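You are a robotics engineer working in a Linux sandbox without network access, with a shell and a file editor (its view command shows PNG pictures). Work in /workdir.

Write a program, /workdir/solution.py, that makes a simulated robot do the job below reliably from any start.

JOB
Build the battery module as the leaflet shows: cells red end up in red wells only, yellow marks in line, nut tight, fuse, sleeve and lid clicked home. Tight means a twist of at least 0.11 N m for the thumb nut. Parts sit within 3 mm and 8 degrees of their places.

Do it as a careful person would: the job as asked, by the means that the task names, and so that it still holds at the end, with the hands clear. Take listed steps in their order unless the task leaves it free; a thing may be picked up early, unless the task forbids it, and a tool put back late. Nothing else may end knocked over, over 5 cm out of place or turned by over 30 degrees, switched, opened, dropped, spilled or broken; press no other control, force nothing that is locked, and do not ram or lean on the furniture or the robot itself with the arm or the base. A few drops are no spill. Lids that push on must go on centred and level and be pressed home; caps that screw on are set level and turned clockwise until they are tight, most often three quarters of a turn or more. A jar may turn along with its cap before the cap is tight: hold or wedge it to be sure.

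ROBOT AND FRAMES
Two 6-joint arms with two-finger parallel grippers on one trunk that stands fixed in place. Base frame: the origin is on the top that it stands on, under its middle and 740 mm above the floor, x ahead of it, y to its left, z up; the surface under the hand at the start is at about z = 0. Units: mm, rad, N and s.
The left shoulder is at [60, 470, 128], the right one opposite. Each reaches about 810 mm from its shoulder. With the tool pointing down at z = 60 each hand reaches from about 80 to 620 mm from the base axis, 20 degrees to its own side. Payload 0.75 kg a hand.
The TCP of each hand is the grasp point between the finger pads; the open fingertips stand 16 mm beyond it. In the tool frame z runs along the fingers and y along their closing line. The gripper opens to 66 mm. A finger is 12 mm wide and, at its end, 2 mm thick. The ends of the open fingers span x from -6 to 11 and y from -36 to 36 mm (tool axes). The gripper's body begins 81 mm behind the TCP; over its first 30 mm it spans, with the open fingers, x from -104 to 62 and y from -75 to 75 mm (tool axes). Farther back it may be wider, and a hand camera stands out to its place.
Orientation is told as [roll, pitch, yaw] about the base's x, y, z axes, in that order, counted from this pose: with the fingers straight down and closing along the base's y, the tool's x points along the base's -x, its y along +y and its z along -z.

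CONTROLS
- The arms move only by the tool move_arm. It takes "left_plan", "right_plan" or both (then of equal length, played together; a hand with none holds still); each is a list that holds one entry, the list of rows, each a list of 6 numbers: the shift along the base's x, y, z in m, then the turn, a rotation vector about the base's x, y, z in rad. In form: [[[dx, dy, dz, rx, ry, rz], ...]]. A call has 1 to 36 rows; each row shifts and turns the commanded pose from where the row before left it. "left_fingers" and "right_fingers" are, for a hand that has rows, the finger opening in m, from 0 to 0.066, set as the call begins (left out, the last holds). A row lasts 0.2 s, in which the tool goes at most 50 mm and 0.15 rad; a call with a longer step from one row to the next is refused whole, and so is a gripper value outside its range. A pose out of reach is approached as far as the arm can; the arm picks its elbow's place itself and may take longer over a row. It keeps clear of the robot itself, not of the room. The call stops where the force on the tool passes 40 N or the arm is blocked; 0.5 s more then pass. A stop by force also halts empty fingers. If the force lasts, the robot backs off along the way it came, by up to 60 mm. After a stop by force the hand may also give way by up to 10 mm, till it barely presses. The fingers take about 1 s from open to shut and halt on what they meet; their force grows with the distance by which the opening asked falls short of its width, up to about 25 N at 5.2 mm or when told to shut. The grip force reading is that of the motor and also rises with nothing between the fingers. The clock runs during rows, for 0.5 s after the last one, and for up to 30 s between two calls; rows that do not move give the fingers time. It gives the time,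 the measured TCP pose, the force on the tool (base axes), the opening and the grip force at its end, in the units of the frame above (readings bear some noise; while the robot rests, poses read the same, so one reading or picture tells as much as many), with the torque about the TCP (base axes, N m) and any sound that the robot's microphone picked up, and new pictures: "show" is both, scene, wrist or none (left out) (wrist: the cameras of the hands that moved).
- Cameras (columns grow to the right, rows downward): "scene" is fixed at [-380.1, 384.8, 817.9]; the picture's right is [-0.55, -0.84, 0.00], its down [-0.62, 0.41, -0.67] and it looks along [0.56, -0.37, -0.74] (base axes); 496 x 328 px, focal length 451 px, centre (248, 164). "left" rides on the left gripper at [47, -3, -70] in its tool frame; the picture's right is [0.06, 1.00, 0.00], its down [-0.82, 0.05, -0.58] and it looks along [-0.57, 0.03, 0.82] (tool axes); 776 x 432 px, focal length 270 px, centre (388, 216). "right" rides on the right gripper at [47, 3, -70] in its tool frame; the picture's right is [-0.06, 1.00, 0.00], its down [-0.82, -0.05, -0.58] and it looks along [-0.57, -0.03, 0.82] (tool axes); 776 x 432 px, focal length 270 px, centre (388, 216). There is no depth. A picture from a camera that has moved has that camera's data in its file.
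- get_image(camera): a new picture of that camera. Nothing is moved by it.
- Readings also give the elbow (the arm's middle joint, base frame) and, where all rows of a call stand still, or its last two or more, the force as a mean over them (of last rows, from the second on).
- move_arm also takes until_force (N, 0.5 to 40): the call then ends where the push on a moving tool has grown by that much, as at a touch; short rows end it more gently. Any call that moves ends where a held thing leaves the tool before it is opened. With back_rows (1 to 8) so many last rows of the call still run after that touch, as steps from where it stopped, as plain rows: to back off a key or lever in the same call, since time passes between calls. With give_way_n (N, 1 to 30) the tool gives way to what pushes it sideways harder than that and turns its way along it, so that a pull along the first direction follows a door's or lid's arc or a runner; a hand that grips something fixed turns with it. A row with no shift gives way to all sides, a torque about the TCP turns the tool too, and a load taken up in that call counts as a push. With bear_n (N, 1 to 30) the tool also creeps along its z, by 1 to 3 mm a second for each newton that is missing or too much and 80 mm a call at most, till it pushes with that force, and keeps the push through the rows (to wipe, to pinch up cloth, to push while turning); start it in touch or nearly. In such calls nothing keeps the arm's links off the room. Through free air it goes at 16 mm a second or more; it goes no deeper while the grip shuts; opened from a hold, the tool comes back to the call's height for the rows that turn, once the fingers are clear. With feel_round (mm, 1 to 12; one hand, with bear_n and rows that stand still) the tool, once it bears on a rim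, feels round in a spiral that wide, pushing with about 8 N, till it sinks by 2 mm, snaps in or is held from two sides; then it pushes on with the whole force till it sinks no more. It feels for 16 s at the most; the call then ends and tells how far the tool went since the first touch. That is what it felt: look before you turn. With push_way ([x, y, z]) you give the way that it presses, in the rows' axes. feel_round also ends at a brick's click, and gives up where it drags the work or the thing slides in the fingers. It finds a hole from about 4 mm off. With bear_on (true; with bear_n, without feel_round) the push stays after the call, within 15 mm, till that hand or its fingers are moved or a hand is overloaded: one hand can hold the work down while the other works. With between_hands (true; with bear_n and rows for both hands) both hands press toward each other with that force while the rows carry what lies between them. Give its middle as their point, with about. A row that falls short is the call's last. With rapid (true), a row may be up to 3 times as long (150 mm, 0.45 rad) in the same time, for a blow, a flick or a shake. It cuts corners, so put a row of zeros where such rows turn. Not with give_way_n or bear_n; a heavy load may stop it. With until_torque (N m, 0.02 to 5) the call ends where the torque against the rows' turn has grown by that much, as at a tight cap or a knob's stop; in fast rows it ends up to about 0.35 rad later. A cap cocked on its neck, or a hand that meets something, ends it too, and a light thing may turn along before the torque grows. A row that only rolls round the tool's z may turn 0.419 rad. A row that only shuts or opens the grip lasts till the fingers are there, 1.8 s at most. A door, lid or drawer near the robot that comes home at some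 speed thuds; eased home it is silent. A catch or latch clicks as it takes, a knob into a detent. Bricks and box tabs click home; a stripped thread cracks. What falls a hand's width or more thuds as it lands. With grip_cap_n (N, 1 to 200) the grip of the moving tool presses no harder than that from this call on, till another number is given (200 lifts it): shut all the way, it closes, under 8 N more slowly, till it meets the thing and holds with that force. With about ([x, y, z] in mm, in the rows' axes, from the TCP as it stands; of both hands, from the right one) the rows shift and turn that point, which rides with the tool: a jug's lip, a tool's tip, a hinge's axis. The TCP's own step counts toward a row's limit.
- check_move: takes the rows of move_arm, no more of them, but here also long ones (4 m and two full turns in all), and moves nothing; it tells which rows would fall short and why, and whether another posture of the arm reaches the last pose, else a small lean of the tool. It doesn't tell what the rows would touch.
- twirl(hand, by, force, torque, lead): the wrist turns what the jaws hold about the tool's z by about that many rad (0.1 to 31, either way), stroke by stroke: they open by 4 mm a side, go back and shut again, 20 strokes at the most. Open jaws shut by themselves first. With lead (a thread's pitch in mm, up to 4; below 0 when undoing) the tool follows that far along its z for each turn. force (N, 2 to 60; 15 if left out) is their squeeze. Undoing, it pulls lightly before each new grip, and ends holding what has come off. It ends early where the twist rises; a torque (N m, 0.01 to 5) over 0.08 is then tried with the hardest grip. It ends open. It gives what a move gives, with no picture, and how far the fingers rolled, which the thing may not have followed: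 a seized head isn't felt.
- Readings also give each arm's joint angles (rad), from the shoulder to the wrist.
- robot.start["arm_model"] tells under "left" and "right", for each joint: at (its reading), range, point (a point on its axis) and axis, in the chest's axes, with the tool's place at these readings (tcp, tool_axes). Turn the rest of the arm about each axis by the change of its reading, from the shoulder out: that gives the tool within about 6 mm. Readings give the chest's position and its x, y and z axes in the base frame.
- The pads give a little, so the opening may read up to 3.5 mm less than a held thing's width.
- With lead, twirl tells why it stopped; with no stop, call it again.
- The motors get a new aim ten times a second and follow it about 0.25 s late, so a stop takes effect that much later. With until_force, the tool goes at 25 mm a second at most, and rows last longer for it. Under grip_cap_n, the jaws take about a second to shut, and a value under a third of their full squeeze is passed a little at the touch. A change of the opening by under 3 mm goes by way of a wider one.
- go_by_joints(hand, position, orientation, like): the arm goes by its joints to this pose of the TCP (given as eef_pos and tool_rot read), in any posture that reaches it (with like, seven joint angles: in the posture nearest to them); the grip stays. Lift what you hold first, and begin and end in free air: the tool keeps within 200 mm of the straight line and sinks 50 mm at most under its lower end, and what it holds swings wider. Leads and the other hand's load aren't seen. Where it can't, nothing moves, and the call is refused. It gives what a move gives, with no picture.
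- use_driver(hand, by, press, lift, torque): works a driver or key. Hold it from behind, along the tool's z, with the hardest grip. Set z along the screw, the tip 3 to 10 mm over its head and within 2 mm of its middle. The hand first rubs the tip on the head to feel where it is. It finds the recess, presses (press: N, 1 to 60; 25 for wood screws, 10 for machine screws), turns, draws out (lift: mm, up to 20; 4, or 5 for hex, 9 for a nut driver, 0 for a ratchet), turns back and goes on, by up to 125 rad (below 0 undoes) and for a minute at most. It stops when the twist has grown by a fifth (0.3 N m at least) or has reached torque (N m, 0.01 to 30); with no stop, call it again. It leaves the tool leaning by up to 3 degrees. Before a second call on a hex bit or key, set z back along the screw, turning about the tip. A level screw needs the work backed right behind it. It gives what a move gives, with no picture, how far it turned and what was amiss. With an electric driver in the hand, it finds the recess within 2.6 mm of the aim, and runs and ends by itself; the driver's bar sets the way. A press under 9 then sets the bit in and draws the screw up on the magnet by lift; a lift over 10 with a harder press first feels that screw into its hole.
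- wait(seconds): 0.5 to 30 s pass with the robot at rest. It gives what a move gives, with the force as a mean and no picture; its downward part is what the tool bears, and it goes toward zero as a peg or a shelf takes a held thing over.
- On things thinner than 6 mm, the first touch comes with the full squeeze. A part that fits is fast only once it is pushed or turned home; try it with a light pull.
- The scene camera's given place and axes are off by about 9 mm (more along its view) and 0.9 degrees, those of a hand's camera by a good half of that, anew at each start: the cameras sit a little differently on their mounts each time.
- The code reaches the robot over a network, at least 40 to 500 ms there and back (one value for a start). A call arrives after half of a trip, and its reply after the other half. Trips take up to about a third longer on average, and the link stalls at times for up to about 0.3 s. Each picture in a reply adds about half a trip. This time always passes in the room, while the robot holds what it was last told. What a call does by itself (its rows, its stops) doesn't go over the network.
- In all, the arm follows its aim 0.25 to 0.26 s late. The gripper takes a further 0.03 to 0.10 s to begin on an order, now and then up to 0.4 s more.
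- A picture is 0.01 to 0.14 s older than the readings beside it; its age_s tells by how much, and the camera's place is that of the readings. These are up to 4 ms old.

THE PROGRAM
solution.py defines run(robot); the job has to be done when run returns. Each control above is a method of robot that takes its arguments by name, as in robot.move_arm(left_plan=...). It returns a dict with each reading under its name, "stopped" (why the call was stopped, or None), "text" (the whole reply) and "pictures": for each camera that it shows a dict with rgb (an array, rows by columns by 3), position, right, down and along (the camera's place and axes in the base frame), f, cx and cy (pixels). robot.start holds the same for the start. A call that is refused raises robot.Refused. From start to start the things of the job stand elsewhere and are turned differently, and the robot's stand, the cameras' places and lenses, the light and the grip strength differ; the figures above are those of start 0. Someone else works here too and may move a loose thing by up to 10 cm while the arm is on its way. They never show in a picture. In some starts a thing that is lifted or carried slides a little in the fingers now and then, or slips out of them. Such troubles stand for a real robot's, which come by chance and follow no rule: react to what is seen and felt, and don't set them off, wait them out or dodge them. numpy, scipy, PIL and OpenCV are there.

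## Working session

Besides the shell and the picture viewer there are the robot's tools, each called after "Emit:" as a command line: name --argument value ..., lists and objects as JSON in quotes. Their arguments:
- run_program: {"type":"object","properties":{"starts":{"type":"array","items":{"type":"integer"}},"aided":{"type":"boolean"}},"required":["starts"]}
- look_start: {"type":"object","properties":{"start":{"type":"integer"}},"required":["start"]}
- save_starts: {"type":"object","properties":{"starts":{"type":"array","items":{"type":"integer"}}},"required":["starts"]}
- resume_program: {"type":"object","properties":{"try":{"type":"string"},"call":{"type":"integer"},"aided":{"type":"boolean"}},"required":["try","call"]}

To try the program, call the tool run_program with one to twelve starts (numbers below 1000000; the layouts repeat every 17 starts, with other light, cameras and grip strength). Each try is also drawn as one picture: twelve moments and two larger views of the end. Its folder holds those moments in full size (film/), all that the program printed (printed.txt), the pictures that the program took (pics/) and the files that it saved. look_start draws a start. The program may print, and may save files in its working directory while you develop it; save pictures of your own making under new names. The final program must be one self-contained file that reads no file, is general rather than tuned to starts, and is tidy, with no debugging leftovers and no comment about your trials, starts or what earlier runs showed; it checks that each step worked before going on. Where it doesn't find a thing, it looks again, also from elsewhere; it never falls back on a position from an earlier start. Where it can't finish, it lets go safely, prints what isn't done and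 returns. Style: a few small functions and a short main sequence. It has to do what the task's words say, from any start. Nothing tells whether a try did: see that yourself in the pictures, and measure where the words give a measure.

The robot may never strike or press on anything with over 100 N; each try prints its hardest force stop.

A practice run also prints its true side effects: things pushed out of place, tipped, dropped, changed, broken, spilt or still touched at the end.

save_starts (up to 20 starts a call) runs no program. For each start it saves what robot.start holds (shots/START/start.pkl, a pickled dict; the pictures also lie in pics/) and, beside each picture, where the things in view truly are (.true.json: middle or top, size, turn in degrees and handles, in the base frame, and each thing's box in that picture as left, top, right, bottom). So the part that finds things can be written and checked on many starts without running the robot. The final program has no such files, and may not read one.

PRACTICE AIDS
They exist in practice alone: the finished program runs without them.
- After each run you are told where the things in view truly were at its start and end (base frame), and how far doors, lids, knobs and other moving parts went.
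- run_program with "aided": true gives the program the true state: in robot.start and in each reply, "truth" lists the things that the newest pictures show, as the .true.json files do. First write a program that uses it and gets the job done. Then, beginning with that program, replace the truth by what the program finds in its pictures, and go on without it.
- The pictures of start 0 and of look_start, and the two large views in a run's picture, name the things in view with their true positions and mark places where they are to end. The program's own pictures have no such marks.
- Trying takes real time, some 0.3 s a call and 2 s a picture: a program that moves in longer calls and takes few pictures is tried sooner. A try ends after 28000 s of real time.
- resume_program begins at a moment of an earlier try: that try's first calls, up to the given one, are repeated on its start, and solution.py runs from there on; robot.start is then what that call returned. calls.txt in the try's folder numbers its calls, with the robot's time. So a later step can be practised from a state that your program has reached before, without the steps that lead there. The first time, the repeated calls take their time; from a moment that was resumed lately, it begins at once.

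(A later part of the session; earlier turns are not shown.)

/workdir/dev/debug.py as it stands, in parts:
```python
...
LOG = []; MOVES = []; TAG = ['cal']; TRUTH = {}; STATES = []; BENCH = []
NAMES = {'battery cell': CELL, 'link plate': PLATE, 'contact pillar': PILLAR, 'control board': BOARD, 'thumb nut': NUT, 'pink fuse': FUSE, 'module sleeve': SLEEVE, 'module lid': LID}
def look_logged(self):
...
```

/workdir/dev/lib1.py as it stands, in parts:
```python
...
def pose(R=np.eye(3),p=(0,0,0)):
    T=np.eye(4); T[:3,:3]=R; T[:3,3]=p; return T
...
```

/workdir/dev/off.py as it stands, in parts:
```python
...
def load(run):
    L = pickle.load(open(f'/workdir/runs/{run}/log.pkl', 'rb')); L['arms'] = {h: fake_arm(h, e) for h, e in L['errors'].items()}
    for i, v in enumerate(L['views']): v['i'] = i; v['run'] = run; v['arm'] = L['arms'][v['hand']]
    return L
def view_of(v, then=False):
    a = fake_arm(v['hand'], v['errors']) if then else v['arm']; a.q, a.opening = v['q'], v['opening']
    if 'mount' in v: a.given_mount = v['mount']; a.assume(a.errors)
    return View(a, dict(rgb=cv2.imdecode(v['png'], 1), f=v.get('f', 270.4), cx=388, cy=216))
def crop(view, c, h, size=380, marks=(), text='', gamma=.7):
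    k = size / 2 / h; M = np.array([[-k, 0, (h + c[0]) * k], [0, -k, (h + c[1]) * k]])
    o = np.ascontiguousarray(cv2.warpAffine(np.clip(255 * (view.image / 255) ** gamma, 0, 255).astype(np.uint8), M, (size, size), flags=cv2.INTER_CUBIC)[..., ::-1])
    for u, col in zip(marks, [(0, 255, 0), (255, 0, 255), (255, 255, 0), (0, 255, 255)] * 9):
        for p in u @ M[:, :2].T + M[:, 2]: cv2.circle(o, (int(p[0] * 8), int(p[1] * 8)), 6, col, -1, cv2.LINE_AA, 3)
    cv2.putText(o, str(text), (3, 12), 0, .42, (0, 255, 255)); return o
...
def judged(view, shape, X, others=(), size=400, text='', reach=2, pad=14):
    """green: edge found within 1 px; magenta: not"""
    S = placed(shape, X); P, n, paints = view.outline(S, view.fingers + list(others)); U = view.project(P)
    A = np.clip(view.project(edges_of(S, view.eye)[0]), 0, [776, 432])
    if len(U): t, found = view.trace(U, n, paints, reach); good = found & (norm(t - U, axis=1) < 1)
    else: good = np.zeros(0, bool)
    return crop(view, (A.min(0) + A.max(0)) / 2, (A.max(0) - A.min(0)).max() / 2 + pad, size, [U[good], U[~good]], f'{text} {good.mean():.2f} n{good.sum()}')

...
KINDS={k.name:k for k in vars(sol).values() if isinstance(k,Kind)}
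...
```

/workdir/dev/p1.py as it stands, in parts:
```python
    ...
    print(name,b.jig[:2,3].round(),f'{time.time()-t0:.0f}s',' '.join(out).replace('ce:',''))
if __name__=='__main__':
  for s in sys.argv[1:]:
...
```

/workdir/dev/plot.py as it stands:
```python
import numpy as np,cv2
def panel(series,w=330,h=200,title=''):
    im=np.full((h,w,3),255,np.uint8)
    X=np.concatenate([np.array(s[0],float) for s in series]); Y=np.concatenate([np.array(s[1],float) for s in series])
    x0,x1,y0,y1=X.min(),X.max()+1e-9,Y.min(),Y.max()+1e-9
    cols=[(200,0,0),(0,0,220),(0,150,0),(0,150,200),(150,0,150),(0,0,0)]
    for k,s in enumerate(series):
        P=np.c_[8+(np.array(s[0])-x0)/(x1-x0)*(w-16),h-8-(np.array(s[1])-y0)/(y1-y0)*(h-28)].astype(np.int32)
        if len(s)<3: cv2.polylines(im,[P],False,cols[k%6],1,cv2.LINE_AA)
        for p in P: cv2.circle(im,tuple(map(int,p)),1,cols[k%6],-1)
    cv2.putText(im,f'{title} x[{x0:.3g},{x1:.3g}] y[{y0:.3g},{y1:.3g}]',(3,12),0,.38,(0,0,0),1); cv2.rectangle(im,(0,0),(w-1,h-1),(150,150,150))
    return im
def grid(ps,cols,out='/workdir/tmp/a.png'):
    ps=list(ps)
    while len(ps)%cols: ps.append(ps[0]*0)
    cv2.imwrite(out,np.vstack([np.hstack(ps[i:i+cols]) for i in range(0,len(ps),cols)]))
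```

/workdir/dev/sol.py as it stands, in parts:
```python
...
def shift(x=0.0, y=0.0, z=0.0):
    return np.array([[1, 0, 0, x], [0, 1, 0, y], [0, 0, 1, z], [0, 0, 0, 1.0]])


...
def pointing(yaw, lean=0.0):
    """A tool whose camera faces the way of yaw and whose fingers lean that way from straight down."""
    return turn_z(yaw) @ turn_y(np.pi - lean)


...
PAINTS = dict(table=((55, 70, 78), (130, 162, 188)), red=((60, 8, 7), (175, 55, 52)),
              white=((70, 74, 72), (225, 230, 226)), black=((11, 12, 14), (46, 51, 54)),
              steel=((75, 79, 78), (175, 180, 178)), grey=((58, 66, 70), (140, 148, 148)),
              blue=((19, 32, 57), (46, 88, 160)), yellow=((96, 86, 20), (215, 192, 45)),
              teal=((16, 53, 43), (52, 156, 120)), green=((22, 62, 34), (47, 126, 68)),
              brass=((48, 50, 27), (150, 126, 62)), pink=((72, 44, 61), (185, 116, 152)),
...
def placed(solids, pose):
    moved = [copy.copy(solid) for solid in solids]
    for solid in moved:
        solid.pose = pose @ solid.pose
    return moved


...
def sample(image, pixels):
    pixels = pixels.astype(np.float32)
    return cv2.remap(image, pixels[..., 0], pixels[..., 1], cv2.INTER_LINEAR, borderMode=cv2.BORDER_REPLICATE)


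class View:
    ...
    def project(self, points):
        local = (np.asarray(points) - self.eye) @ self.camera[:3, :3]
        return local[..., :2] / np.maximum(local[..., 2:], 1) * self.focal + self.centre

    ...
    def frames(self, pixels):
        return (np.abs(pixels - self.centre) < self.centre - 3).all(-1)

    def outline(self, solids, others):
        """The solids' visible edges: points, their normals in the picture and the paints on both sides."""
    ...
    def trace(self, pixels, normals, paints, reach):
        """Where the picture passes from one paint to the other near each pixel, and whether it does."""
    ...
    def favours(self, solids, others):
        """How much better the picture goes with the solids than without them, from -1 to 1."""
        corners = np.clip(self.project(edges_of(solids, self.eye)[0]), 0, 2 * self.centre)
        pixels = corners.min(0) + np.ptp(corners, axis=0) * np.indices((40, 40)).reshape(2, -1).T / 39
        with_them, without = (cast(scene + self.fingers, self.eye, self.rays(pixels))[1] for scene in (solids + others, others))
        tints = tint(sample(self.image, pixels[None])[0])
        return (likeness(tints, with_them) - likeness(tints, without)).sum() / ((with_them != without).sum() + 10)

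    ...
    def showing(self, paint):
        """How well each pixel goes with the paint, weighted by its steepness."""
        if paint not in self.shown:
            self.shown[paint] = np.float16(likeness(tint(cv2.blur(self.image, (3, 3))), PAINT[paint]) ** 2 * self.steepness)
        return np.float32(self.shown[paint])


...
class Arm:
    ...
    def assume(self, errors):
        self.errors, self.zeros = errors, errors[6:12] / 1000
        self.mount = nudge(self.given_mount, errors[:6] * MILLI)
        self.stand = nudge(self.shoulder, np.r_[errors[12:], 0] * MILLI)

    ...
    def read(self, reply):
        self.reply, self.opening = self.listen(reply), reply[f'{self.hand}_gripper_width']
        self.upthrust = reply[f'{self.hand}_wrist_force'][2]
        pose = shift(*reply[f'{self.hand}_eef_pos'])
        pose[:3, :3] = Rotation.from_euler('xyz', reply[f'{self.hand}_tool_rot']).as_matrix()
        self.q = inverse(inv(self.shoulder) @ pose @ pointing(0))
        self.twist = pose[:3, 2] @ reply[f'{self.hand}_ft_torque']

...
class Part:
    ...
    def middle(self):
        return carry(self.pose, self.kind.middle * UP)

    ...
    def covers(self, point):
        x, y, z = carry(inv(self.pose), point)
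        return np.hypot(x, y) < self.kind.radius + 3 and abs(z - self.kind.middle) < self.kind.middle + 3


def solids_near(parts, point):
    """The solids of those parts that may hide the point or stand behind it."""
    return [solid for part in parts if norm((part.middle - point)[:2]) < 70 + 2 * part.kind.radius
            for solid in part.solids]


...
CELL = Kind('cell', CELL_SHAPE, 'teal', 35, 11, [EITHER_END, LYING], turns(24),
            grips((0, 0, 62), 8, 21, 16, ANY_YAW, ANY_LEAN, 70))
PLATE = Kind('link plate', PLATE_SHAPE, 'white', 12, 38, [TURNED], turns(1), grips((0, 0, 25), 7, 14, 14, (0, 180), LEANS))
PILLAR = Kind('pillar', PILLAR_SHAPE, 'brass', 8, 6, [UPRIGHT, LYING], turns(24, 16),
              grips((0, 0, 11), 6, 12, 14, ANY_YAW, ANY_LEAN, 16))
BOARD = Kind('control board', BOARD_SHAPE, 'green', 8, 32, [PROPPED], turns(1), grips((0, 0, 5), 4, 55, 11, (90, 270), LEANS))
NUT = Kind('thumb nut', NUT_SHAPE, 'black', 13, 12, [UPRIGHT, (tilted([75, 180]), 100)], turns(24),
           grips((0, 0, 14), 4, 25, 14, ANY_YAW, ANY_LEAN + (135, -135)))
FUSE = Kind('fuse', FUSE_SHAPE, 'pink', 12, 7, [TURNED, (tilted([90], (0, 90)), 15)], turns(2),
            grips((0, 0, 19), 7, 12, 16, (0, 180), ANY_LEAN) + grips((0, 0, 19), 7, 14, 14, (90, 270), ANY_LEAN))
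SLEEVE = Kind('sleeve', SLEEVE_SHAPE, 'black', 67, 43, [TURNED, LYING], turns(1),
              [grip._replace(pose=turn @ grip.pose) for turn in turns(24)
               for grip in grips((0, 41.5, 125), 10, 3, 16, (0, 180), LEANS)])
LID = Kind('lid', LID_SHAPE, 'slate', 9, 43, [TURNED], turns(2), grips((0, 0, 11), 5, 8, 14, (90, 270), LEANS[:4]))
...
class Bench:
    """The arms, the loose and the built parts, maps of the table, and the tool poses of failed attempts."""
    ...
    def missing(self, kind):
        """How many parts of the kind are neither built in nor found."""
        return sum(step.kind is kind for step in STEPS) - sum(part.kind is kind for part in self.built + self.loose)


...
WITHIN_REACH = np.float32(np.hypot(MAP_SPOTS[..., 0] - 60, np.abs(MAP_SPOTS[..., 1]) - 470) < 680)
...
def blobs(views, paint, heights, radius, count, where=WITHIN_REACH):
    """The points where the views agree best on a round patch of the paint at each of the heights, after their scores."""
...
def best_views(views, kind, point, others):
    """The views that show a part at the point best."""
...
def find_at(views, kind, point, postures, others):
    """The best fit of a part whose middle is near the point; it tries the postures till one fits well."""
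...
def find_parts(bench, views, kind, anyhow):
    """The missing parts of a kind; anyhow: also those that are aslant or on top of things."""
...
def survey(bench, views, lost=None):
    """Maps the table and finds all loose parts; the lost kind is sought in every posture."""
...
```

```bash
cd /workdir/dev && cat off.py brief.sh notes.sh show2.py s7.py; ls ../runs | tail -20; df -h /workdir | tail -1; du -sh ../runs
```

```text
"""offline helpers: load logged views with the current src"""
import sys, os, pickle, time
os.system('cd /workdir; cat src/*.py > dev/sol.py'); sys.path.insert(0, '/workdir/dev')
from sol import *; import sol
from plot import grid, panel
np.set_printoptions(suppress=True, precision=1, linewidth=170)
def fake_arm(hand, errors):
    a = Arm.__new__(Arm); a.hand = hand; a.side = 1 if hand == 'left' else -1; a.shoulder = shift(60, 470 * a.side, 128); a.sightings = []
    a.given_mount = turn_z(-0.06 * a.side) @ shift(47.2, 0, -70) @ turn_y(np.radians(-35)) @ turn_z(np.pi / 2)
    n = len(Arm.ERROR_SPREAD); a.assume(np.r_[errors, np.zeros(n)][:n]); return a
def load(run):
    L = pickle.load(open(f'/workdir/runs/{run}/log.pkl', 'rb')); L['arms'] = {h: fake_arm(h, e) for h, e in L['errors'].items()}
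    for i, v in enumerate(L['views']): v['i'] = i; v['run'] = run; v['arm'] = L['arms'][v['hand']]
    return L
def view_of(v, then=False):
    a = fake_arm(v['hand'], v['errors']) if then else v['arm']; a.q, a.opening = v['q'], v['opening']
    if 'mount' in v: a.given_mount = v['mount']; a.assume(a.errors)
    return View(a, dict(rgb=cv2.imdecode(v['png'], 1), f=v.get('f', 270.4), cx=388, cy=216))
def crop(view, c, h, size=380, marks=(), text='', gamma=.7):
    k = size / 2 / h; M = np.array([[-k, 0, (h + c[0]) * k], [0, -k, (h + c[1]) * k]])
    o = np.ascontiguousarray(cv2.warpAffine(np.clip(255 * (view.image / 255) ** gamma, 0, 255).astype(np.uint8), M, (size, size), flags=cv2.INTER_CUBIC)[..., ::-1])
    for u, col in zip(marks, [(0, 255, 0), (255, 0, 255), (255, 255, 0), (0, 255, 255)] * 9):
        for p in u @ M[:, :2].T + M[:, 2]: cv2.circle(o, (int(p[0] * 8), int(p[1] * 8)), 6, col, -1, cv2.LINE_AA, 3)
    cv2.putText(o, str(text), (3, 12), 0, .42, (0, 255, 255)); return o
def overlay(view, items, size=380, text='', pad=12):
    S = [placed(m, X) for m, X in items]
    U = [view.project(view.outline(s, view.fingers + sum([o for o in S if o is not s], []))[0]) for s in S]
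    A = np.clip(view.project(edges_of(S[0], view.eye)[0]), 0, [776, 432])
    return crop(view, (A.min(0) + A.max(0)) / 2, (A.max(0) - A.min(0)).max() / 2 + pad, size, U, text)

def bundle(make, par, obs, free, rounds=3, spread=(3, 3, 1.5, 20, 20, 100), reaches=(4, 2), least=.3):
    """obs: dicts with V, X (guess); adds fit"""
    for rd in range(rounds):
        H = np.eye(len(free)) * .3; g = np.zeros(len(free)); model = make(par); alt = [make({**par, k: par[k] + .001}) for k in free]
        for o in obs:
            V = o['V']; sp = np.array(o.get('spread', spread), float); oth = o.get('others', [])
            f = o['fit'] = V.fit(o.get('wrap', list)(model), o['X'], sp, oth, reaches, start=o['fit'].pose if 'fit' in o else None)
            if f.share < least: continue
            X = f.pose; S = placed(o.get('wrap', list)(model), X); P, n, paints = V.outline(S, V.fingers + oth); A = edges_of(S, V.eye)[0]; i = cdist(P, A).argmin(1)
            tgt, found = V.trace(V.project(P), n, paints, reaches[0]); e = ((tgt - V.project(P)) * n).sum(1); loc = carry(inv(V.camera), P)
            gw = (np.c_[n, -(n * loc[:, :2]).sum(1) / loc[:, 2]] * V.focal / loc[:, 2:]) @ V.camera[:3, :3].T; go = gw @ X[:3, :3]; J = np.c_[go, np.cross(carry(inv(X), P), go)]
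            K = []
            for m in alt:
                B = edges_of(placed(o.get('wrap', list)(m), X), V.eye)[0]; K.append(((B[i] - P) * gw).sum(1) / .001 if len(B) == len(A) else 0 * e)
            K = np.stack(K, 1); w = found / (1 + (e / (reaches[0] / 2)) ** 2); T = np.diag(1 / (sp * MILLI) ** 2); Ai = inv(J.T @ (w[:, None] * J) + T); B = K.T @ (w[:, None] * J)
            H += K.T @ (w[:, None] * K) - B @ Ai @ B.T; g += K.T @ (w * e) - B @ Ai @ (J.T @ (w * e) - T @ between(o['X'], X))
        for k, d in zip(free, np.linalg.solve(H, g)): par[k] += np.clip(d, -2, 2)
    print('share', np.round([o['fit'].share for o in obs], 2).tolist()); print({k: round(float(v), 2) for k, v in par.items()}); return par

def judged(view, shape, X, others=(), size=400, text='', reach=2, pad=14):
    """green: edge found within 1 px; magenta: not"""
    S = placed(shape, X); P, n, paints = view.outline(S, view.fingers + list(others)); U = view.project(P)
    A = np.clip(view.project(edges_of(S, view.eye)[0]), 0, [776, 432])
    if len(U): t, found = view.trace(U, n, paints, reach); good = found & (norm(t - U, axis=1) < 1)
    else: good = np.zeros(0, bool)
    return crop(view, (A.min(0) + A.max(0)) / 2, (A.max(0) - A.min(0)).max() / 2 + pad, size, [U[good], U[~good]], f'{text} {good.mean():.2f} n{good.sum()}')

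def surveyed(run):
    L = load(run); C = pickle.load(open(f'/workdir/tmp/cal_{run}.pkl', 'rb'))
    for h, a in L['arms'].items(): a.assume(C['errors'][h])
    T = {}
    for v in L['views']:
        for t in v['truth']: T[t['name'], tuple(np.array(t['centre']) // 3)] = t
    U = []
    for t in T.values():
        if not any(u['name'] == t['name'] and norm(np.subtract(u['centre'], t['centre'])) < 6 for u in U): U.append(t)
    return L, [view_of(v) for v in L['views']], C['foot'], U

KINDS={k.name:k for k in vars(sol).values() if isinstance(k,Kind)}
def taps(run, steps):
    """the last view before each first taps of the steps"""
    import re
    txt=open(f'/workdir/runs/{run}/notes.txt').read(); out=[]; st=None
    for line in txt.split('\n'):
        m=re.match(r'\s+v(\d+) fit',line)
        if m: last=int(m[1])
        if line.startswith('== step'): st=int(line.split()[2]); n=0
        if line.startswith('   level'):
            n+=1
            if st in steps and n<=1: out.append((st,last,float(line.split()[1])))
    return out
#!/bin/bash
# brief.sh RUN : troubles, relays and repeated taps per start
for d in /workdir/runs/$1_start*; do echo "--- ${d##*/}"; awk '/^== step/{st=$3; n=0} /^   level/{n++; if(n>1+(st==13)) printf "[%s tap%d %s]", st, n, $2} /^TROUBLE/{printf "\n  s%s %s", st, substr($0,9,75)} /RELAY/{printf "\n  s%s RELAY %s %s %s", st, $2,$3,$6} END{print ""}' $d/notes.txt | head -n ${2:-14}; done
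#!/bin/bash
# notes.sh RUN FROM_PATTERN [lines] [keep]
awk "/$2/,0" /workdir/runs/$1/notes.txt | sed 's/  */ /g' | cut -c1-${W:-150} | awk -v K=${4:-2} '{ if ($3==last && $1 ~ /^[0-9]+$/ && $0 !~ /heard|stopped/) {g[n++]=$0} else { if(n>K) print "   ...(" n-K ")"; for(i=(n>K?n-K:0);i<n;i++)print g[i]; n=0; print}; last=$3 }' | head -n ${3:-60}
"""show2.py size run:view:NAME ... : logged fits with judged edge points, with the other parts as screens"""
from off import *
KINDS={k.name:k for k in vars(sol).values() if isinstance(k,Kind)}
P=[]
for a in sys.argv[2:]:
    r,i,name=a.split(':'); v=load(r)['views'][int(i)]; view=view_of(v,True)
    if name=='-': P.append(crop(view,(388,216),388,int(sys.argv[1]),text=i)); continue
    X=[f for f in v['fits'] if f[0]==name][-1][2]; k=getattr(sol,name)
    parts=[Part(KINDS[n],p) for n,p in v['parts']]; me=min((p for p in parts if p.kind is k),key=lambda p:norm(p.pose[:3,3]-X[:3,3]))
    P.append(judged(view,k.shape,X,solids_near([p for p in parts if p is not me],X[:3,3]),text=i,size=int(sys.argv[1])))
grid(P,min(4,len(P)))
from off import *
R=pickle.load(open('../runs/015_start0/R.pkl','rb'))
def jac(q):
    T=forward(q); J=[]
    for e in np.eye(6):
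        d=between(T,forward(q+1e-4*e))/1e-4; J.append(np.r_[T[:3,:3]@d[:3]/1000,T[:3,:3]@d[3:]])
    return np.array(J)
np.set_printoptions(precision=2)
for r in R[:10]+R[42:56]+R[66:72]:
    h,d,z,q,qa,F,M,Fm=r
    print(h[0],d,jac(q)@np.r_[F,M],((qa+sag(q)-q)*1000).round(1),F,Fm)
024_start21
024_start23
024_start25
024_start26
024_start28
024_start30
024_start31
024_start33
025_start18
025_start19
025_start20
025_start22
025_start23
025_start24
025_start27
025_start28
025_start29
025_start30
025_start31
025_start32
/dev/vda        252G  7.6G   74G  10% /
6.1G	../runs
```

```bash
cd /workdir/dev && ls ../runs | awk -F_ '{print $1}' | uniq -c | tail -8; cat > n1.py <<'E'
"""n1.py KIND RUN... : candidates of the survey for a kind against truth"""
from off import *
NAMES = {'battery cell': CELL, 'link plate': PLATE, 'contact pillar': PILLAR, 'control board': BOARD, 'thumb nut': NUT, 'pink fuse': FUSE, 'module sleeve': SLEEVE, 'module lid': LID}
def bench_of(L, i=0):
    S = L['states'][i]; b = Bench.__new__(Bench); b.arms = [L['arms']['left'], L['arms']['right']]
    for a, d in zip(b.arms, S['arms']): a.given_mount = d['given_mount']; a.assume(d['errors']); a.load = None; a.home = shift(300, 450 * a.side, 250) @ pointing(0, 0.3)
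    b.jig = S['jig']; b.failed = list(S['failed']); b.fixed = np.float32(cv2.imdecode(S['fixed'], -1)); b.bare = cv2.imdecode(S['bare'], -1); b.table = np.float32(cv2.imdecode(S['table'], -1)) if 'table' in S else WITHIN_REACH
    b.loose = [Part(KINDS[n], p) for n, p in S['loose']]; b.built = [Part(KINDS[n], p) for n, p in S['built']]
    return b
def truths(vs):
    U = []
    for v in vs:
        for t in v['truth'] or []:
            if not any(u['name'] == t['name'] and norm(np.subtract(u['centre'], t['centre'])) < 6 for u in U): U.append(t)
    return U
if __name__ == '__main__':
  kind = getattr(sol, sys.argv[1])
  for run in sys.argv[2:]:
    L = load(run); b = bench_of(L); vs = [v for v in L['views'] if v['tag'] == 'cal']; V = [view_of(v) for v in vs]; T = truths(vs)
    order = [SLEEVE, CELL, PLATE, BOARD, LID, NUT, PILLAR, FUSE]; names = [k.name for k in order]
    b.loose = [p for p in b.loose if names.index(p.kind.name) < names.index(kind.name)]
    tr = [t for t in T if NAMES.get(t['name']) is kind]; print(run, [(t['centre'], t['tilt']) for t in tr])
    _f = sol.find_at; P = []
    def spy(views, kind, point, postures, others):
        f = _f(views, kind, point, postures, others); bv = best_views(views, kind, point, others); p = Part(kind, f.pose)
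        near = min(T, key=lambda t: norm(np.array(t['centre']) - p.middle))
        print('   seed', point, 'fit', p.middle, f'tilt {np.degrees(np.arccos(f.pose[2,2])):.0f} share {f.share:.2f} n {f.count}', 'fav', np.round([v.favours(p.solids, others) for v in bv], 2).tolist(), near['name'], round(norm(np.array(near['centre']) - p.middle)))
        P.append(judged(bv[0], kind.shape, f.pose, others, 250))
        return f
    sol.find_at = spy
    _b = sol.blobs
    def bl(*a):
        for s, p in _b(*a): print(f'   score {s:.2f}', end=''); yield s, p
    sol.blobs = bl
    print('  ->', [p.middle for p in sol.find_parts(b, V, kind, False)]); sol.find_at = _f; sol.blobs = _b
    grid(P, 5)
E
python n1.py NUT 025_start31; cp ../tmp/a.png ../tmp/b.png;  python n1.py NUT 025_start32
```

```text
      6 018
      3 019
      3 020
      6 021
      1 022
      1 023
     12 024
     12 025
025_start31 [([411.0, -366.0, 10.0], 0)]
   score 0.48   seed [354. 276.  17.] fit [349.1 275.2  11.9] tilt 80 share 0.50 n 81 fav [0.03, 0.11, -0.05] battery cell 69
   score 0.47   seed [-46. 410.  17.] fit [-52.3 413.8  23.3] tilt 74 share 0.34 n 21 fav [0.63, 0.61, 0.0] battery cell 212
   score 0.45   seed [-72. 410.  17.] fit [-63.5 417.1  21.8] tilt 75 share 0.33 n 17 fav [0.67, 0.59, 0.0] battery cell 223
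   score 0.44   seed [ 724. -480.   17.] fit [ 729.9 -480.8    4.5] tilt 77 share 0.58 n 83 fav [0.15, 0.24, 0.08] pen 90
   score 0.44   seed [ 664. -516.   17.] fit [ 671.1 -529.4   25.3] tilt 77 share 0.41 n 59 fav [0.52, 0.4, 0.62] pen 56
   score 0.45   seed [ 670. -518.   12.] fit [ 681.3 -527.9   15.5] tilt 75 share 0.42 n 60 fav [0.61, 0.63, 0.63] pen 61
   score 0.45   seed [298. 130.  12.] fit [308.2 114.4  13.7] tilt 71 share 0.61 n 102 fav [0.28, 0.36, 0.37] battery cell 58
   score 0.45   seed [306. 172.  12.] fit [315.7 185.2   6.2] tilt 77 share 0.30 n 50 fav [0.13, 0.03, 0.14] cell board 36
   score 0.45   seed [ 728. -480.   12.] fit [ 729.8 -480.7    4.2] tilt 77 share 0.56 n 81 fav [0.16, 0.25, 0.08] pen 90
   score 0.44   seed [ 30. 372.  12.] fit [ 44.4 368.7  22. ] tilt 74 share 0.33 n 16 fav [0.62, -0.69, 0.0] battery cell 106
  -> [array([308.2, 114.4,  13.7])]
025_start32 [([189.0, -250.0, 18.0], 0)]
   score 0.48   score 0.48   seed [434. 118.  17.] fit [429.8 120.9  21.3] tilt 75 share 0.50 n 100 fav [0.3, 0.25, 0.29] contact pillar 126
   score 0.47   score 0.47   score 0.45   seed [384. 460.  17.] fit [382.5 452.8  12.2] tilt 71 share 0.44 n 52 fav [0.44, 0.33, -0.0] battery cell 38
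   score 0.47   seed [384. 462.  12.] fit [385.2 455.4   4.9] tilt 75 share 0.48 n 62 fav [0.35, 0.29, 0.27] battery cell 46
   score 0.46   score 0.45   score 0.43   seed [ 182. -264.   12.] fit [ 191.8 -274.    18. ] tilt 76 share 0.45 n 73 fav [-0.21, 0.1, 0.1] thumb nut 24
   score 0.43  -> [array([429.8, 120.9,  21.3])]
```

```bash
cd /workdir/dev && cat > n2.py <<'E'
"""n2.py truthname KIND RUN... : crops at the true place in the best survey views"""
from n1 import *
P=[]
for run in sys.argv[3:]:
    kind = getattr(sol, sys.argv[2])
    L = load(run); b = bench_of(L); vs = [v for v in L['views'] if v['tag'] == 'cal']; V = [view_of(v) for v in vs]; T = truths(vs)
    for t in T:
        if t['name'] == sys.argv[1]:
            c = np.array(t['centre'], float)
            S = sorted([v for v in V if v.frames(v.project(c)) and (c - v.eye) @ v.camera[:3, 2] > 0], key=lambda v: norm(v.eye - c))
            print(run, c, len(S), [round(float(sample(v.showing(kind.paint), v.project(c + [0,0,7])[None, None])[0, 0]), 2) for v in S], [round(float(sample(v.steepness, v.project(c)[None, None])[0, 0]), 2) for v in S])
            print([ (round(s,2), p) for s,p in blobs(V, kind.paint, [17], kind.radius, 40, b.table) if norm(p[:2]-c[:2])<20], [round(s,2) for s,p in blobs(V, kind.paint, [17], kind.radius, 40, b.table)])
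            P += [crop(v, v.project(c), 45, 240, text=run) for v in S[:6]] + [np.zeros((240,240,3),np.uint8)]*(6-len(S[:6]))
grid(P, 6)
E
python n2.py "thumb nut" NUT 025_start31 025_start32 025_start22 025_start18
```

```text
025_start31 [ 411. -366.   10.] 18 [0.55, 0.25, 0.15, 0.4, 0.14, 0.34, 0.0, 0.3, 0.33, 0.0, 0.0, 0.0, 0.0, 0.0, 0.32, 0.0, 0.0, 0.0] [0.99, 0.96, 0.8, 0.82, 0.73, 0.49, 0.0, 0.48, 0.5, 0.0, 0.0, 0.0, 0.47, 0.0, 0.42, 0.0, 0.0, 0.0]
[(0.44, array([ 404., -374.,   17.]))] [0.48, 0.47, 0.45, 0.44, 0.44, 0.44, 0.44, 0.44, 0.43, 0.43, 0.42, 0.42, 0.42, 0.4, 0.4, 0.4, 0.4, 0.4, 0.4, 0.4, 0.4, 0.39, 0.39, 0.37, 0.37, 0.37, 0.37, 0.36, 0.36, 0.36, 0.36, 0.36, 0.36, 0.36, 0.36, 0.35, 0.35, 0.35, 0.35, 0.34]
025_start32 [ 189. -250.   18.] 14 [0.29, 0.0, 0.0, 0.28, 0.4, 0.0, 0.0, 0.0, 0.0, 0.0, 0.33, 0.0, 0.0, 0.0] [0.9, 0.0, 0.0, 0.43, 0.6, 0.0, 0.0, 0.0, 0.0, 0.0, 0.48, 0.0, 0.0, 0.0]
[(0.43, array([ 182., -258.,   17.]))] [0.48, 0.48, 0.47, 0.47, 0.45, 0.43, 0.42, 0.41, 0.41, 0.41, 0.41, 0.41, 0.4, 0.4, 0.4, 0.4, 0.39, 0.39, 0.39, 0.38, 0.38, 0.38, 0.37, 0.37, 0.37, 0.37, 0.37, 0.37, 0.36, 0.36, 0.36, 0.36, 0.35, 0.35, 0.35, 0.34, 0.34, 0.34, 0.34, 0.34]
025_start22 [ 192. -589.   10.] 8 [0.61, 0.26, 0.08, 0.0, 0.0, 0.0, 0.0, 0.0] [0.82, 0.71, 0.61, 0.0, 0.0, 0.0, 0.0, 0.0]
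[(0.55, array([ 198., -590.,   17.]))] [0.55, 0.5, 0.49, 0.48, 0.48, 0.47, 0.47, 0.47, 0.46, 0.45, 0.45, 0.45, 0.44, 0.44, 0.43, 0.43, 0.41, 0.41, 0.41, 0.4, 0.4, 0.4, 0.39, 0.39, 0.39, 0.39, 0.39, 0.38, 0.38, 0.38, 0.37, 0.37, 0.37, 0.36, 0.36, 0.36, 0.36, 0.36, 0.36, 0.35]
025_start18 [ 226. -370.   10.] 14 [0.36, 0.01, 0.6, 0.3, 0.28, 0.0, 0.0, 0.36, 0.0, 0.0, 0.0, 0.0, 0.07, 0.0] [0.88, 0.86, 0.76, 0.73, 0.45, 0.0, 0.0, 0.5, 0.0, 0.0, 0.0, 0.0, 0.42, 0.0]
[(0.65, array([ 228., -372.,   17.]))] [0.65, 0.53, 0.52, 0.52, 0.51, 0.51, 0.47, 0.47, 0.46, 0.45, 0.45, 0.45, 0.41, 0.41, 0.41, 0.41, 0.4, 0.4, 0.4, 0.39, 0.38, 0.38, 0.38, 0.38, 0.38, 0.37, 0.37, 0.37, 0.37, 0.37, 0.37, 0.37, 0.37, 0.37, 0.37, 0.36, 0.36, 0.36, 0.36, 0.36]
```

View /workdir/tmp/a.png

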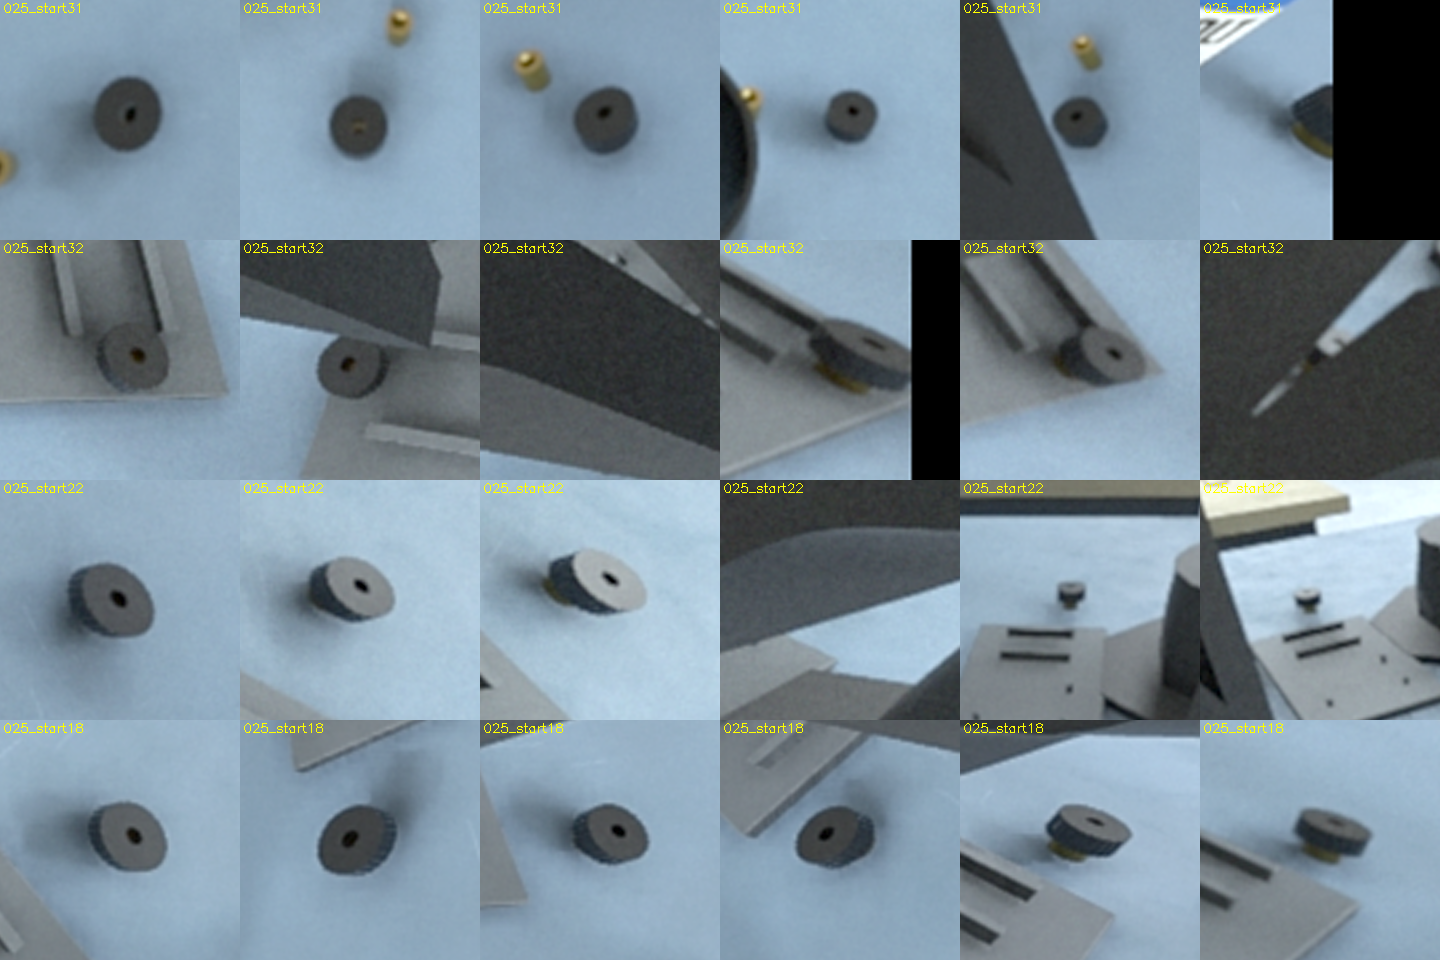

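```bash
cd /workdir/dev && cat > n3.py <<'E'
"""n3.py RUN... : nut seeds, per-paint-pair shares"""
from n1 import *
PN = list(PAINTS)
def pairs(views, shape, pose, others):
    D = {}
    for v in views:
        P, n, paints = v.outline(placed(shape, pose), v.fingers + list(others))
        if not len(P): continue
        U = v.project(P); t, found = v.trace(U, n, paints, 2); good = found & (norm(t - U, axis=1) < 0.8 + .2 * len(views))
        for g, p in zip(good, np.sort(paints, 0).T): D.setdefault(PN[p[0]][:3] + '/' + PN[p[1]][:3], []).append(g)
    return D
if __name__ == '__main__':
  kind = NUT
  for run in sys.argv[1:]:
    L = load(run); b = bench_of(L); vs = [v for v in L['views'] if v['tag'] == 'cal']; V = [view_of(v) for v in vs]; T = truths(vs)
    known = b.built + [p for p in b.loose if p.kind.name not in (NUT.name, PILLAR.name, FUSE.name)]
    c = np.array([t for t in T if t['name'] == 'thumb nut'][0]['centre']); R = []; t0 = time.time()
    for i, (s, p) in enumerate(blobs(V, 'black', [17], 12, 30, b.table)):
        if any(k.covers(p) for k in known): continue
        for post in (kind.postures[:1], kind.postures[1:])[:1 + (i < 6)]:
            o = solids_near(known, p); f = find_at(V, kind, p, post, o); D = pairs(best_views(V, kind, p, o), kind.shape, f.pose, o)
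            R.append((f.share, i, s, norm(Part(kind, f.pose).middle[:2] - c[:2]), np.degrees(np.arccos(f.pose[2, 2])), D))
    print(run, c, round(time.time() - t0))
    for r in sorted(R, key=lambda r: -r[0])[:3]: print(f'   share {r[0]:.2f} rank {r[1]} score {r[2]:.2f} off {r[3]:.0f} tilt {r[4]:.0f}', ' '.join(f'{k} {sum(g)}/{len(g)}' for k, g in r[5].items()))
E
(python n3.py 025_start{18,19,20,22,23,24} > ../tmp/o1.txt &  python n3.py 025_start{27,28,29,30,31,32} > ../tmp/o2.txt; wait); cat ../tmp/o1.txt ../tmp/o2.txt
```

```text
025_start18 [ 226. -370.   10.] 11
   share 0.97 rank 0 score 0.65 off 2 tilt 0 tab/bla 105/105 bla/dar 36/36
   share 0.53 rank 0 score 0.65 off 2 tilt 74 tab/bra 5/33 bla/bra 2/21 tab/bla 87/99 bra/dar 0/8 bla/dar 5/24
   share 0.44 rank 21 score 0.38 off 480 tilt 0 tab/bra 3/23 tab/bla 58/101 bla/bra 0/7 bla/dar 10/28
025_start19 [ 92. -16.  10.] 9
   share 0.95 rank 1 score 0.50 off 4 tilt 0 tab/bla 100/100 bla/dar 36/36 tab/bra 1/3 bla/bra 0/1
   share 0.60 rank 4 score 0.46 off 383 tilt 72 tab/bra 3/7 tab/bla 28/42 bla/bra 0/4
   share 0.53 rank 3 score 0.46 off 778 tilt 0 tab/bla 38/55 bla/dar 7/24
025_start20 [ 440. -373.   10.] 11
   share 0.87 rank 0 score 0.52 off 4 tilt 0 tab/bla 96/99 bla/dar 25/36
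   share 0.65 rank 0 score 0.52 off 3 tilt 80 tab/bra 27/35 tab/bla 80/100 bla/bra 0/8 bla/dar 8/32
   share 0.58 rank 5 score 0.45 off 703 tilt 75 tab/bra 30/39 tab/bla 67/99 bla/bra 5/11 bla/dar 11/36
025_start22 [ 192. -589.   10.] 7
   share 0.97 rank 0 score 0.55 off 7 tilt 0 tab/bla 105/105 bla/dar 36/36 tab/bra 10/10 bla/bra 3/4
   share 0.58 rank 0 score 0.55 off 7 tilt 74 tab/bra 9/9 tab/bla 85/102 bla/bra 0/5 bla/dar 0/36
   share 0.56 rank 3 score 0.48 off 128 tilt 0 tab/bla 55/107 bla/dar 27/36
025_start23 [ 202. -443.   10.] 10
   share 0.97 rank 0 score 0.60 off 5 tilt 0 tab/bla 109/109 bla/dar 36/36
   share 0.58 rank 0 score 0.60 off 5 tilt 78 tab/bra 20/36 tab/bla 69/97 bla/bra 3/15 bla/dar 6/24
   share 0.54 rank 1 score 0.52 off 135 tilt 0 tab/bla 50/96 bla/dar 24/36
025_start24 [ 176. -114.   10.] 8
   share 0.92 rank 1 score 0.57 off 2 tilt 0 tab/bla 99/99 bla/dar 30/36
   share 0.58 rank 1 score 0.57 off 6 tilt 74 tab/bla 60/101 bla/dar 15/24 tab/bra 13/18 bla/bra 0/4
   share 0.53 rank 0 score 0.61 off 772 tilt 76 tab/bra 2/24 tab/bla 61/100 bla/bra 5/9 bla/dar 18/36
025_start27 [ 328. -118.   10.] 10
   share 0.95 rank 0 score 0.62 off 3 tilt 0 tab/bla 100/100 bla/dar 33/36
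   share 0.49 rank 0 score 0.62 off 2 tilt 73 tab/bla 81/98 bla/dar 0/24 tab/bra 4/33 bla/bra 0/14
   share 0.44 rank 22 score 0.40 off 452 tilt 0 tab/bla 35/66 bla/tea 5/7 red/bla 0/5 bla/dar 5/24
025_start28 [ 498. -441.   10.] 10
   share 0.94 rank 0 score 0.62 off 4 tilt 0 tab/bla 97/97 bla/dar 32/36
   share 0.69 rank 5 score 0.48 off 697 tilt 74 tab/bra 30/38 tab/bla 71/93 bla/bra 1/9 bla/dar 11/18
   share 0.67 rank 0 score 0.62 off 6 tilt 79 tab/bla 86/102 bla/dar 9/36 tab/bra 24/29 bla/bra 0/7
025_start29 [ 372. -494.   10.] 9
   share 0.96 rank 0 score 0.57 off 3 tilt 0 tab/bla 96/96 bla/dar 34/36
   share 0.68 rank 0 score 0.57 off 1 tilt 73 tab/bra 36/44 tab/bla 77/99 bla/bra 0/10 bla/dar 1/16
   share 0.57 rank 27 score 0.38 off 324 tilt 0 tab/bra 6/17 tab/bla 63/100 bla/bra 0/5 bla/dar 23/36
025_start30 [ 145. -151.   10.] 8
   share 0.89 rank 0 score 0.56 off 2 tilt 0 tab/bla 85/90 bla/dar 31/36
   share 0.61 rank 0 score 0.56 off 1 tilt 77 tab/bra 27/38 tab/bla 69/100 bla/bra 0/8 bla/dar 1/14
   share 0.57 rank 21 score 0.41 off 581 tilt 0 tab/bla 69/102 bla/dar 17/36 tab/bra 4/6 bla/bra 0/2
025_start31 [ 411. -366.   10.] 9
   share 0.89 rank 6 score 0.44 off 4 tilt 0 tab/bla 92/92 bla/dar 26/36
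   share 0.58 rank 3 score 0.44 off 339 tilt 77 tab/bla 64/104 bla/dar 15/36
   share 0.50 rank 0 score 0.48 off 644 tilt 80 tab/bra 51/67 tab/bla 31/73 bla/bra 0/21
025_start32 [ 189. -250.   18.] 8
   share 0.86 rank 5 score 0.43 off 3 tilt 0 tab/bla 82/90 bla/dar 33/36 tab/bra 7/10 bla/bra 3/4
   share 0.66 rank 13 score 0.40 off 716 tilt 0 tab/bla 61/95 bla/dar 23/36
   share 0.50 rank 1 score 0.48 off 442 tilt 75 tab/bra 39/76 bla/bra 33/36 tab/bla 30/84
```

```bash
cd /workdir/dev && cat > n4.py <<'E'
"""n4.py RUN... : whole survey offline against truth"""
from n1 import *
for run in sys.argv[1:]:
    L = load(run); b = bench_of(L); b.failed = []; vs = [v for v in L['views'] if v['tag'] == 'cal']; V = [view_of(v) for v in vs]; T = truths(vs)
    _f = sol.find_at; F = []
    def spy(views, kind, point, postures, others):
        f = _f(views, kind, point, postures, others); F.append((kind, f, sys._getframe(1).f_locals.get('score', 0))); return f
    sol.find_at = spy; t0 = time.time(); sol.survey(b, V); sol.find_at = _f; out = []
    for name, kind in NAMES.items():
        tr = [t for t in T if t['name'] == name]; good, bad = [], []
        def match(p):
            for t in tr:
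                d = p.middle - t['centre']; tilt = np.degrees(np.arccos(np.clip(p.pose[2, 2], -1, 1)))
                if norm(d[:2]) < 14 and abs(d[2]) < 20 and min(abs(tilt - t['tilt']), abs(180 - tilt - t['tilt']) if kind is PILLAR else 99) < 20: return True
        for k, f, s in F:
            if k is kind:
                chosen = any(p.pose is f.pose for p in b.loose); m = match(Part(kind, f.pose))
                if chosen and m: good.append((f.share, s))
                elif chosen: out.append(f'\n    FALSE {kind.name} {Part(kind, f.pose).middle} tilt {np.degrees(np.arccos(np.clip(f.pose[2, 2], -1, 1))):.0f} {f.share:.2f}+{s:.2f} true {[(t["centre"], t["tilt"]) for t in tr if norm(Part(kind, f.pose).middle - t["centre"]) < 40]}\n')
                elif not any(p.covers(Part(kind, f.pose).middle) for p in b.loose if p.kind is kind) and not m: bad.append((f.share, s))
        out.append(f"{kind.name.split()[-1][:3]} " + ('%.2f+%.2f' % min(good) if good else '-') + (' (%.2f+%.2f)' % max(bad) if bad else '') + (f' MISSING{b.missing(kind)}' if b.missing(kind) else ''))
    print(run, f'{time.time() - t0:.0f}s', ' '.join(out).replace('0.', '.'), flush=True)
E
cat par.sh; (python n4.py 025_start{18,19,20,22,23,24} 024_start{21,25} > ../tmp/o1.txt &  python n4.py 025_start{27,28,29,30,31,32} 024_start{26,33} > ../tmp/o2.txt; wait); cat ../tmp/o1.txt ../tmp/o2.txt
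```

```text
#!/bin/bash
# par.sh script run... : two at a time
export OMP_NUM_THREADS=1 OPENBLAS_NUM_THREADS=1; s=$1; shift
printf '%s\n' "$@" | xargs -P2 -I{} sh -c "python $s {} > ../tmp/out_{} 2>&1"; for r in "$@"; do cat ../tmp/out_$r; done
025_start18 27s cel .42+.43 (.40+.30) pla .93+.80 pil .65+.66 boa .59+.55 nut .97+.65 fus .96+.62 sle - lid - (.33+.27) MISSING1
025_start19 24s cel .58+.35 (.48+.36) pla .96+.76 pil .78+.62 boa .51+.51 (.07+.16) nut .95+.50 (.45+.54) fus .96+.54 sle - lid .98+.55
025_start20 20s cel .63+.45 (.30+.43) pla .74+.69 pil .73+.61 boa .65+.42 nut .87+.52 fus .93+.50 sle - lid .99+.66
025_start22 17s cel .53+.38 pla .96+.77 
    FALSE pillar [ 435.7 -153.9    6.8] tilt 90 .57+.66 true [([424.0, -153.0, 8.0], 0)]
 pil .72+.67 (.53+.31) boa .61+.47 nut .97+.55 fus .83+.67 sle - lid .91+.47
025_start23 16s cel .67+.43 pla .86+.79 pil .73+.61 boa .59+.59 nut .97+.60 fus .92+.43 sle - (.20+.36) lid .99+.67
025_start24 15s cel .75+.40 pla .76+.76 pil .68+.59 boa .53+.60 nut .92+.57 (.53+.61) fus .90+.64 sle - lid .98+.68
024_start21 14s cel .74+.49 pla .78+.80 pil .73+.58 boa .48+.52 nut .86+.66 fus .93+.67 sle - lid - (.31+.28) MISSING1
024_start25 15s cel .69+.48 pla .82+.78 pil .73+.63 boa .47+.55 nut .92+.65 fus .89+.58 sle - lid - (.35+.26) MISSING1
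025_start27 35s cel .62+.46 (.38+.31) pla .95+.74 pil .70+.60 boa .52+.60 nut .95+.62 fus .90+.64 sle - (.23+.27) lid .94+.68
025_start28 13s cel .55+.42 pla .85+.79 pil .77+.65 boa .74+.43 nut .94+.62 fus .91+.66 sle - lid .99+.64
025_start29 20s cel .63+.53 (.35+.31) pla .73+.78 pil .74+.61 boa .63+.53 nut .96+.57 fus .96+.70 sle - lid .99+.57
025_start30 13s cel .71+.40 pla .85+.76 pil .73+.59 boa .60+.61 nut .89+.56 fus .96+.56 sle - lid .98+.65
025_start31 36s cel .65+.40 (.28+.62) pla .78+.72 pil .62+.57 boa .39+.54 
    FALSE thumb nut [308.2 114.4  13.7] tilt 71 .61+.45 true []
 nut - (.58+.44) fus .95+.61 sle - lid .97+.52
025_start32 30s cel .54+.47 (.36+.27) pla .83+.78 
    FALSE pillar [51.  93.2  4.7] tilt 90 .66+.61 true [([54.0, 93.0, 8.0], 0)]
 pil .64+.69 boa .58+.63 
    FALSE thumb nut [429.8 12.9  21.3] tilt 75 .50+.48 true []
 nut - (.46+.47) fus .95+.70 sle - lid .91+.64
024_start26 21s cel .65+.44 (.32+.30) 
    FALSE link plate [ -16.2 -206.2   1.2] tilt 0 .48+.68 true [([-36.0, -192.0, 25.0], 0)]
 pla - (.25+.38) pil .72+.59 boa .62+.49 nut .81+.55 fus .86+.54 sle - lid .90+.54
024_start33 20s cel .54+.50 (.38+.38) pla .87+.66 pil .76+.65 boa .73+.44 nut .97+.52 fus .96+.58 sle - lid .99+.64
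```

```bash
cd /workdir/dev && cat > n5.py <<'E'
import re, glob, collections, numpy as np
D = collections.defaultdict(list)
for f in sorted(glob.glob('../runs/02[1-5]_start*/notes.txt')):
    L = open(f).read().split('\n')
    for i, l in enumerate(L):
        if l.startswith('PLAN'):
            for m in L[i + 1:i + 9]:
                g = re.match(r'\s+v(\d+) fit (\w+) (\S+) n(\d+)', m)
                if m.startswith('TROUBLE'): break
                if g: D[g[2]].append((float(g[3]), f.split('/')[2][1:3] + '_' + f.split('start')[1].split('/')[0] + ':' + g[1])); break
for k, v in D.items():
    v.sort(); print(k, len(v), 'quartiles', np.percentile([a for a, b in v], [25, 50, 75]).round(2), ' '.join(f'{a:.2f}({b})' for a, b in v[:30 if k in ("NUT", "CELL") else 9]))
E
python n5.py; python n1.py PILLAR 025_start22 025_start32
```

```text
CELL 224 quartiles [0.79 0.87 0.87] 0.00(25_30:117) 0.08(24_28:44) 0.13(25_30:82) 0.47(21_3:94) 0.52(21_3:51) 0.52(25_32:29) 0.56(25_32:50) 0.57(24_25:32) 0.57(25_22:73) 0.58(25_19:30) 0.58(25_19:37) 0.58(25_27:37) 0.60(24_19:37) 0.60(24_20:73) 0.60(25_19:51) 0.60(25_20:51) 0.62(24_30:53) 0.62(25_30:44) 0.63(24_18:38) 0.63(24_19:51) 0.63(24_30:30) 0.65(24_19:30) 0.65(24_26:43) 0.65(25_30:37) 0.67(24_18:52) 0.67(25_18:56) 0.67(25_18:77) 0.67(25_23:37) 0.68(25_27:30) 0.69(24_21:45)
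PLATE 30 quartiles [0.9  0.91 0.94] 0.02(21_0:80) 0.04(25_18:105) 0.34(21_0:97) 0.76(24_18:80) 0.87(24_33:80) 0.88(25_32:80) 0.89(24_30:81) 0.90(21_10:117) 0.90(21_7:80)
PILLAR 66 quartiles [0.64 0.69 0.73] 0.22(25_18:126) 0.33(25_31:93) 0.36(24_31:95) 0.40(25_32:94) 0.49(25_18:120) 0.56(25_31:94) 0.59(24_26:86) 0.59(25_18:122) 0.60(24_31:96)
BOARD 36 quartiles [0.82 0.86 0.9 ] 0.07(21_12:159) 0.66(25_27:121) 0.77(25_31:101) 0.78(24_21:101) 0.80(21_5:99) 0.81(21_0:207) 0.81(24_30:102) 0.81(25_30:175) 0.82(21_12:157)
LID 14 quartiles [0.78 0.89 0.92] 0.53(25_18:180) 0.59(25_18:178) 0.70(24_33:152) 0.76(21_12:176) 0.83(21_0:137) 0.83(25_19:153) 0.87(24_31:168) 0.91(24_0:139) 0.91(25_20:136)
NUT 65 quartiles [0.35 0.48 0.85] 0.00(25_31:112) 0.00(25_31:113) 0.00(25_31:114) 0.00(25_32:168) 0.08(24_28:149) 0.14(25_31:115) 0.19(24_30:161) 0.20(25_31:109) 0.21(24_30:165) 0.24(24_30:162) 0.24(24_31:113) 0.25(24_23:161) 0.25(25_32:144) 0.26(24_30:170) 0.29(24_31:114) 0.33(24_30:167) 0.35(24_30:166) 0.36(24_31:112) 0.37(24_23:160) 0.37(24_30:163) 0.39(24_30:164) 0.39(25_31:108) 0.39(25_31:111) 0.40(24_28:148) 0.40(24_30:168) 0.40(25_32:171) 0.41(24_30:169) 0.43(25_31:110) 0.44(25_32:169) 0.44(25_32:170)
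FUSE 27 quartiles [0.72 0.82 0.86] 0.42(21_7:175) 0.54(21_7:161) 0.58(21_12:280) 0.65(21_7:168) 0.65(24_31:149) 0.66(25_27:134) 0.72(25_30:188) 0.73(25_27:138) 0.75(25_18:161)
SLEEVE 20 quartiles [0.86 0.92 0.94] 0.70(25_27:191) 0.70(25_28:126) 0.74(25_19:143) 0.80(24_31:156) 0.84(24_31:145) 0.86(25_28:115) 0.90(25_22:150) 0.91(21_7:141) 0.91(25_27:165)
025_start22 [([424.0, -153.0, 8.0], 0), ([332.0, -167.0, 8.0], 0)]
   score 0.67   seed [ 340. -166.   12.] fit [ 341.4 -166.5    4.2] tilt 0 share 0.72 n 93 fav [0.56, 0.46, 0.25] contact pillar 10
   score 0.66   seed [ 432. -152.   12.] fit [ 435.7 -153.9    6.8] tilt 90 share 0.57 n 97 fav [0.61, 0.23, 0.11] contact pillar 12
   score 0.40   score 0.38   score 0.32   score 0.31   seed [ 488. -198.   12.] fit [ 488.  -201.6   13.2] tilt 0 share 0.53 n 92 fav [-0.01, 0.09, -0.06] contact pillar 81
   score 0.70   score 0.67   seed [ 434. -152.    6.] fit [ 432.9 -153.2   11.5] tilt 90 share 0.52 n 84 fav [0.32, 0.28, 0.31] contact pillar 10
   score 0.32   seed [ 444. -156.    6.] fit [ 435.7 -152.4    8. ] tilt 90 share 0.61 n 94 fav [0.56, 0.33, 0.22] contact pillar 12
   score 0.30   score 0.28   score 0.27  -> [array([ 341.4, -166.5,    4.2]), array([ 435.7, -153.9,    6.8])]
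025_start32 [([54.0, 93.0, 8.0], 0), ([351.0, 23.0, 8.0], 0)]
   score 0.69   seed [350.  20.  12.] fit [352.5  20.1   7.5] tilt 0 share 0.64 n 110 fav [0.51, 0.49, 0.47] contact pillar 3
   score 0.61   seed [54. 90. 12.] fit [51.  93.2  4.7] tilt 90 share 0.66 n 99 fav [0.62, 0.17, 0.19] contact pillar 4
   score 0.39  -> [array([352.5,  20.1,   7.5]), array([51. , 93.2,  4.7])]
```

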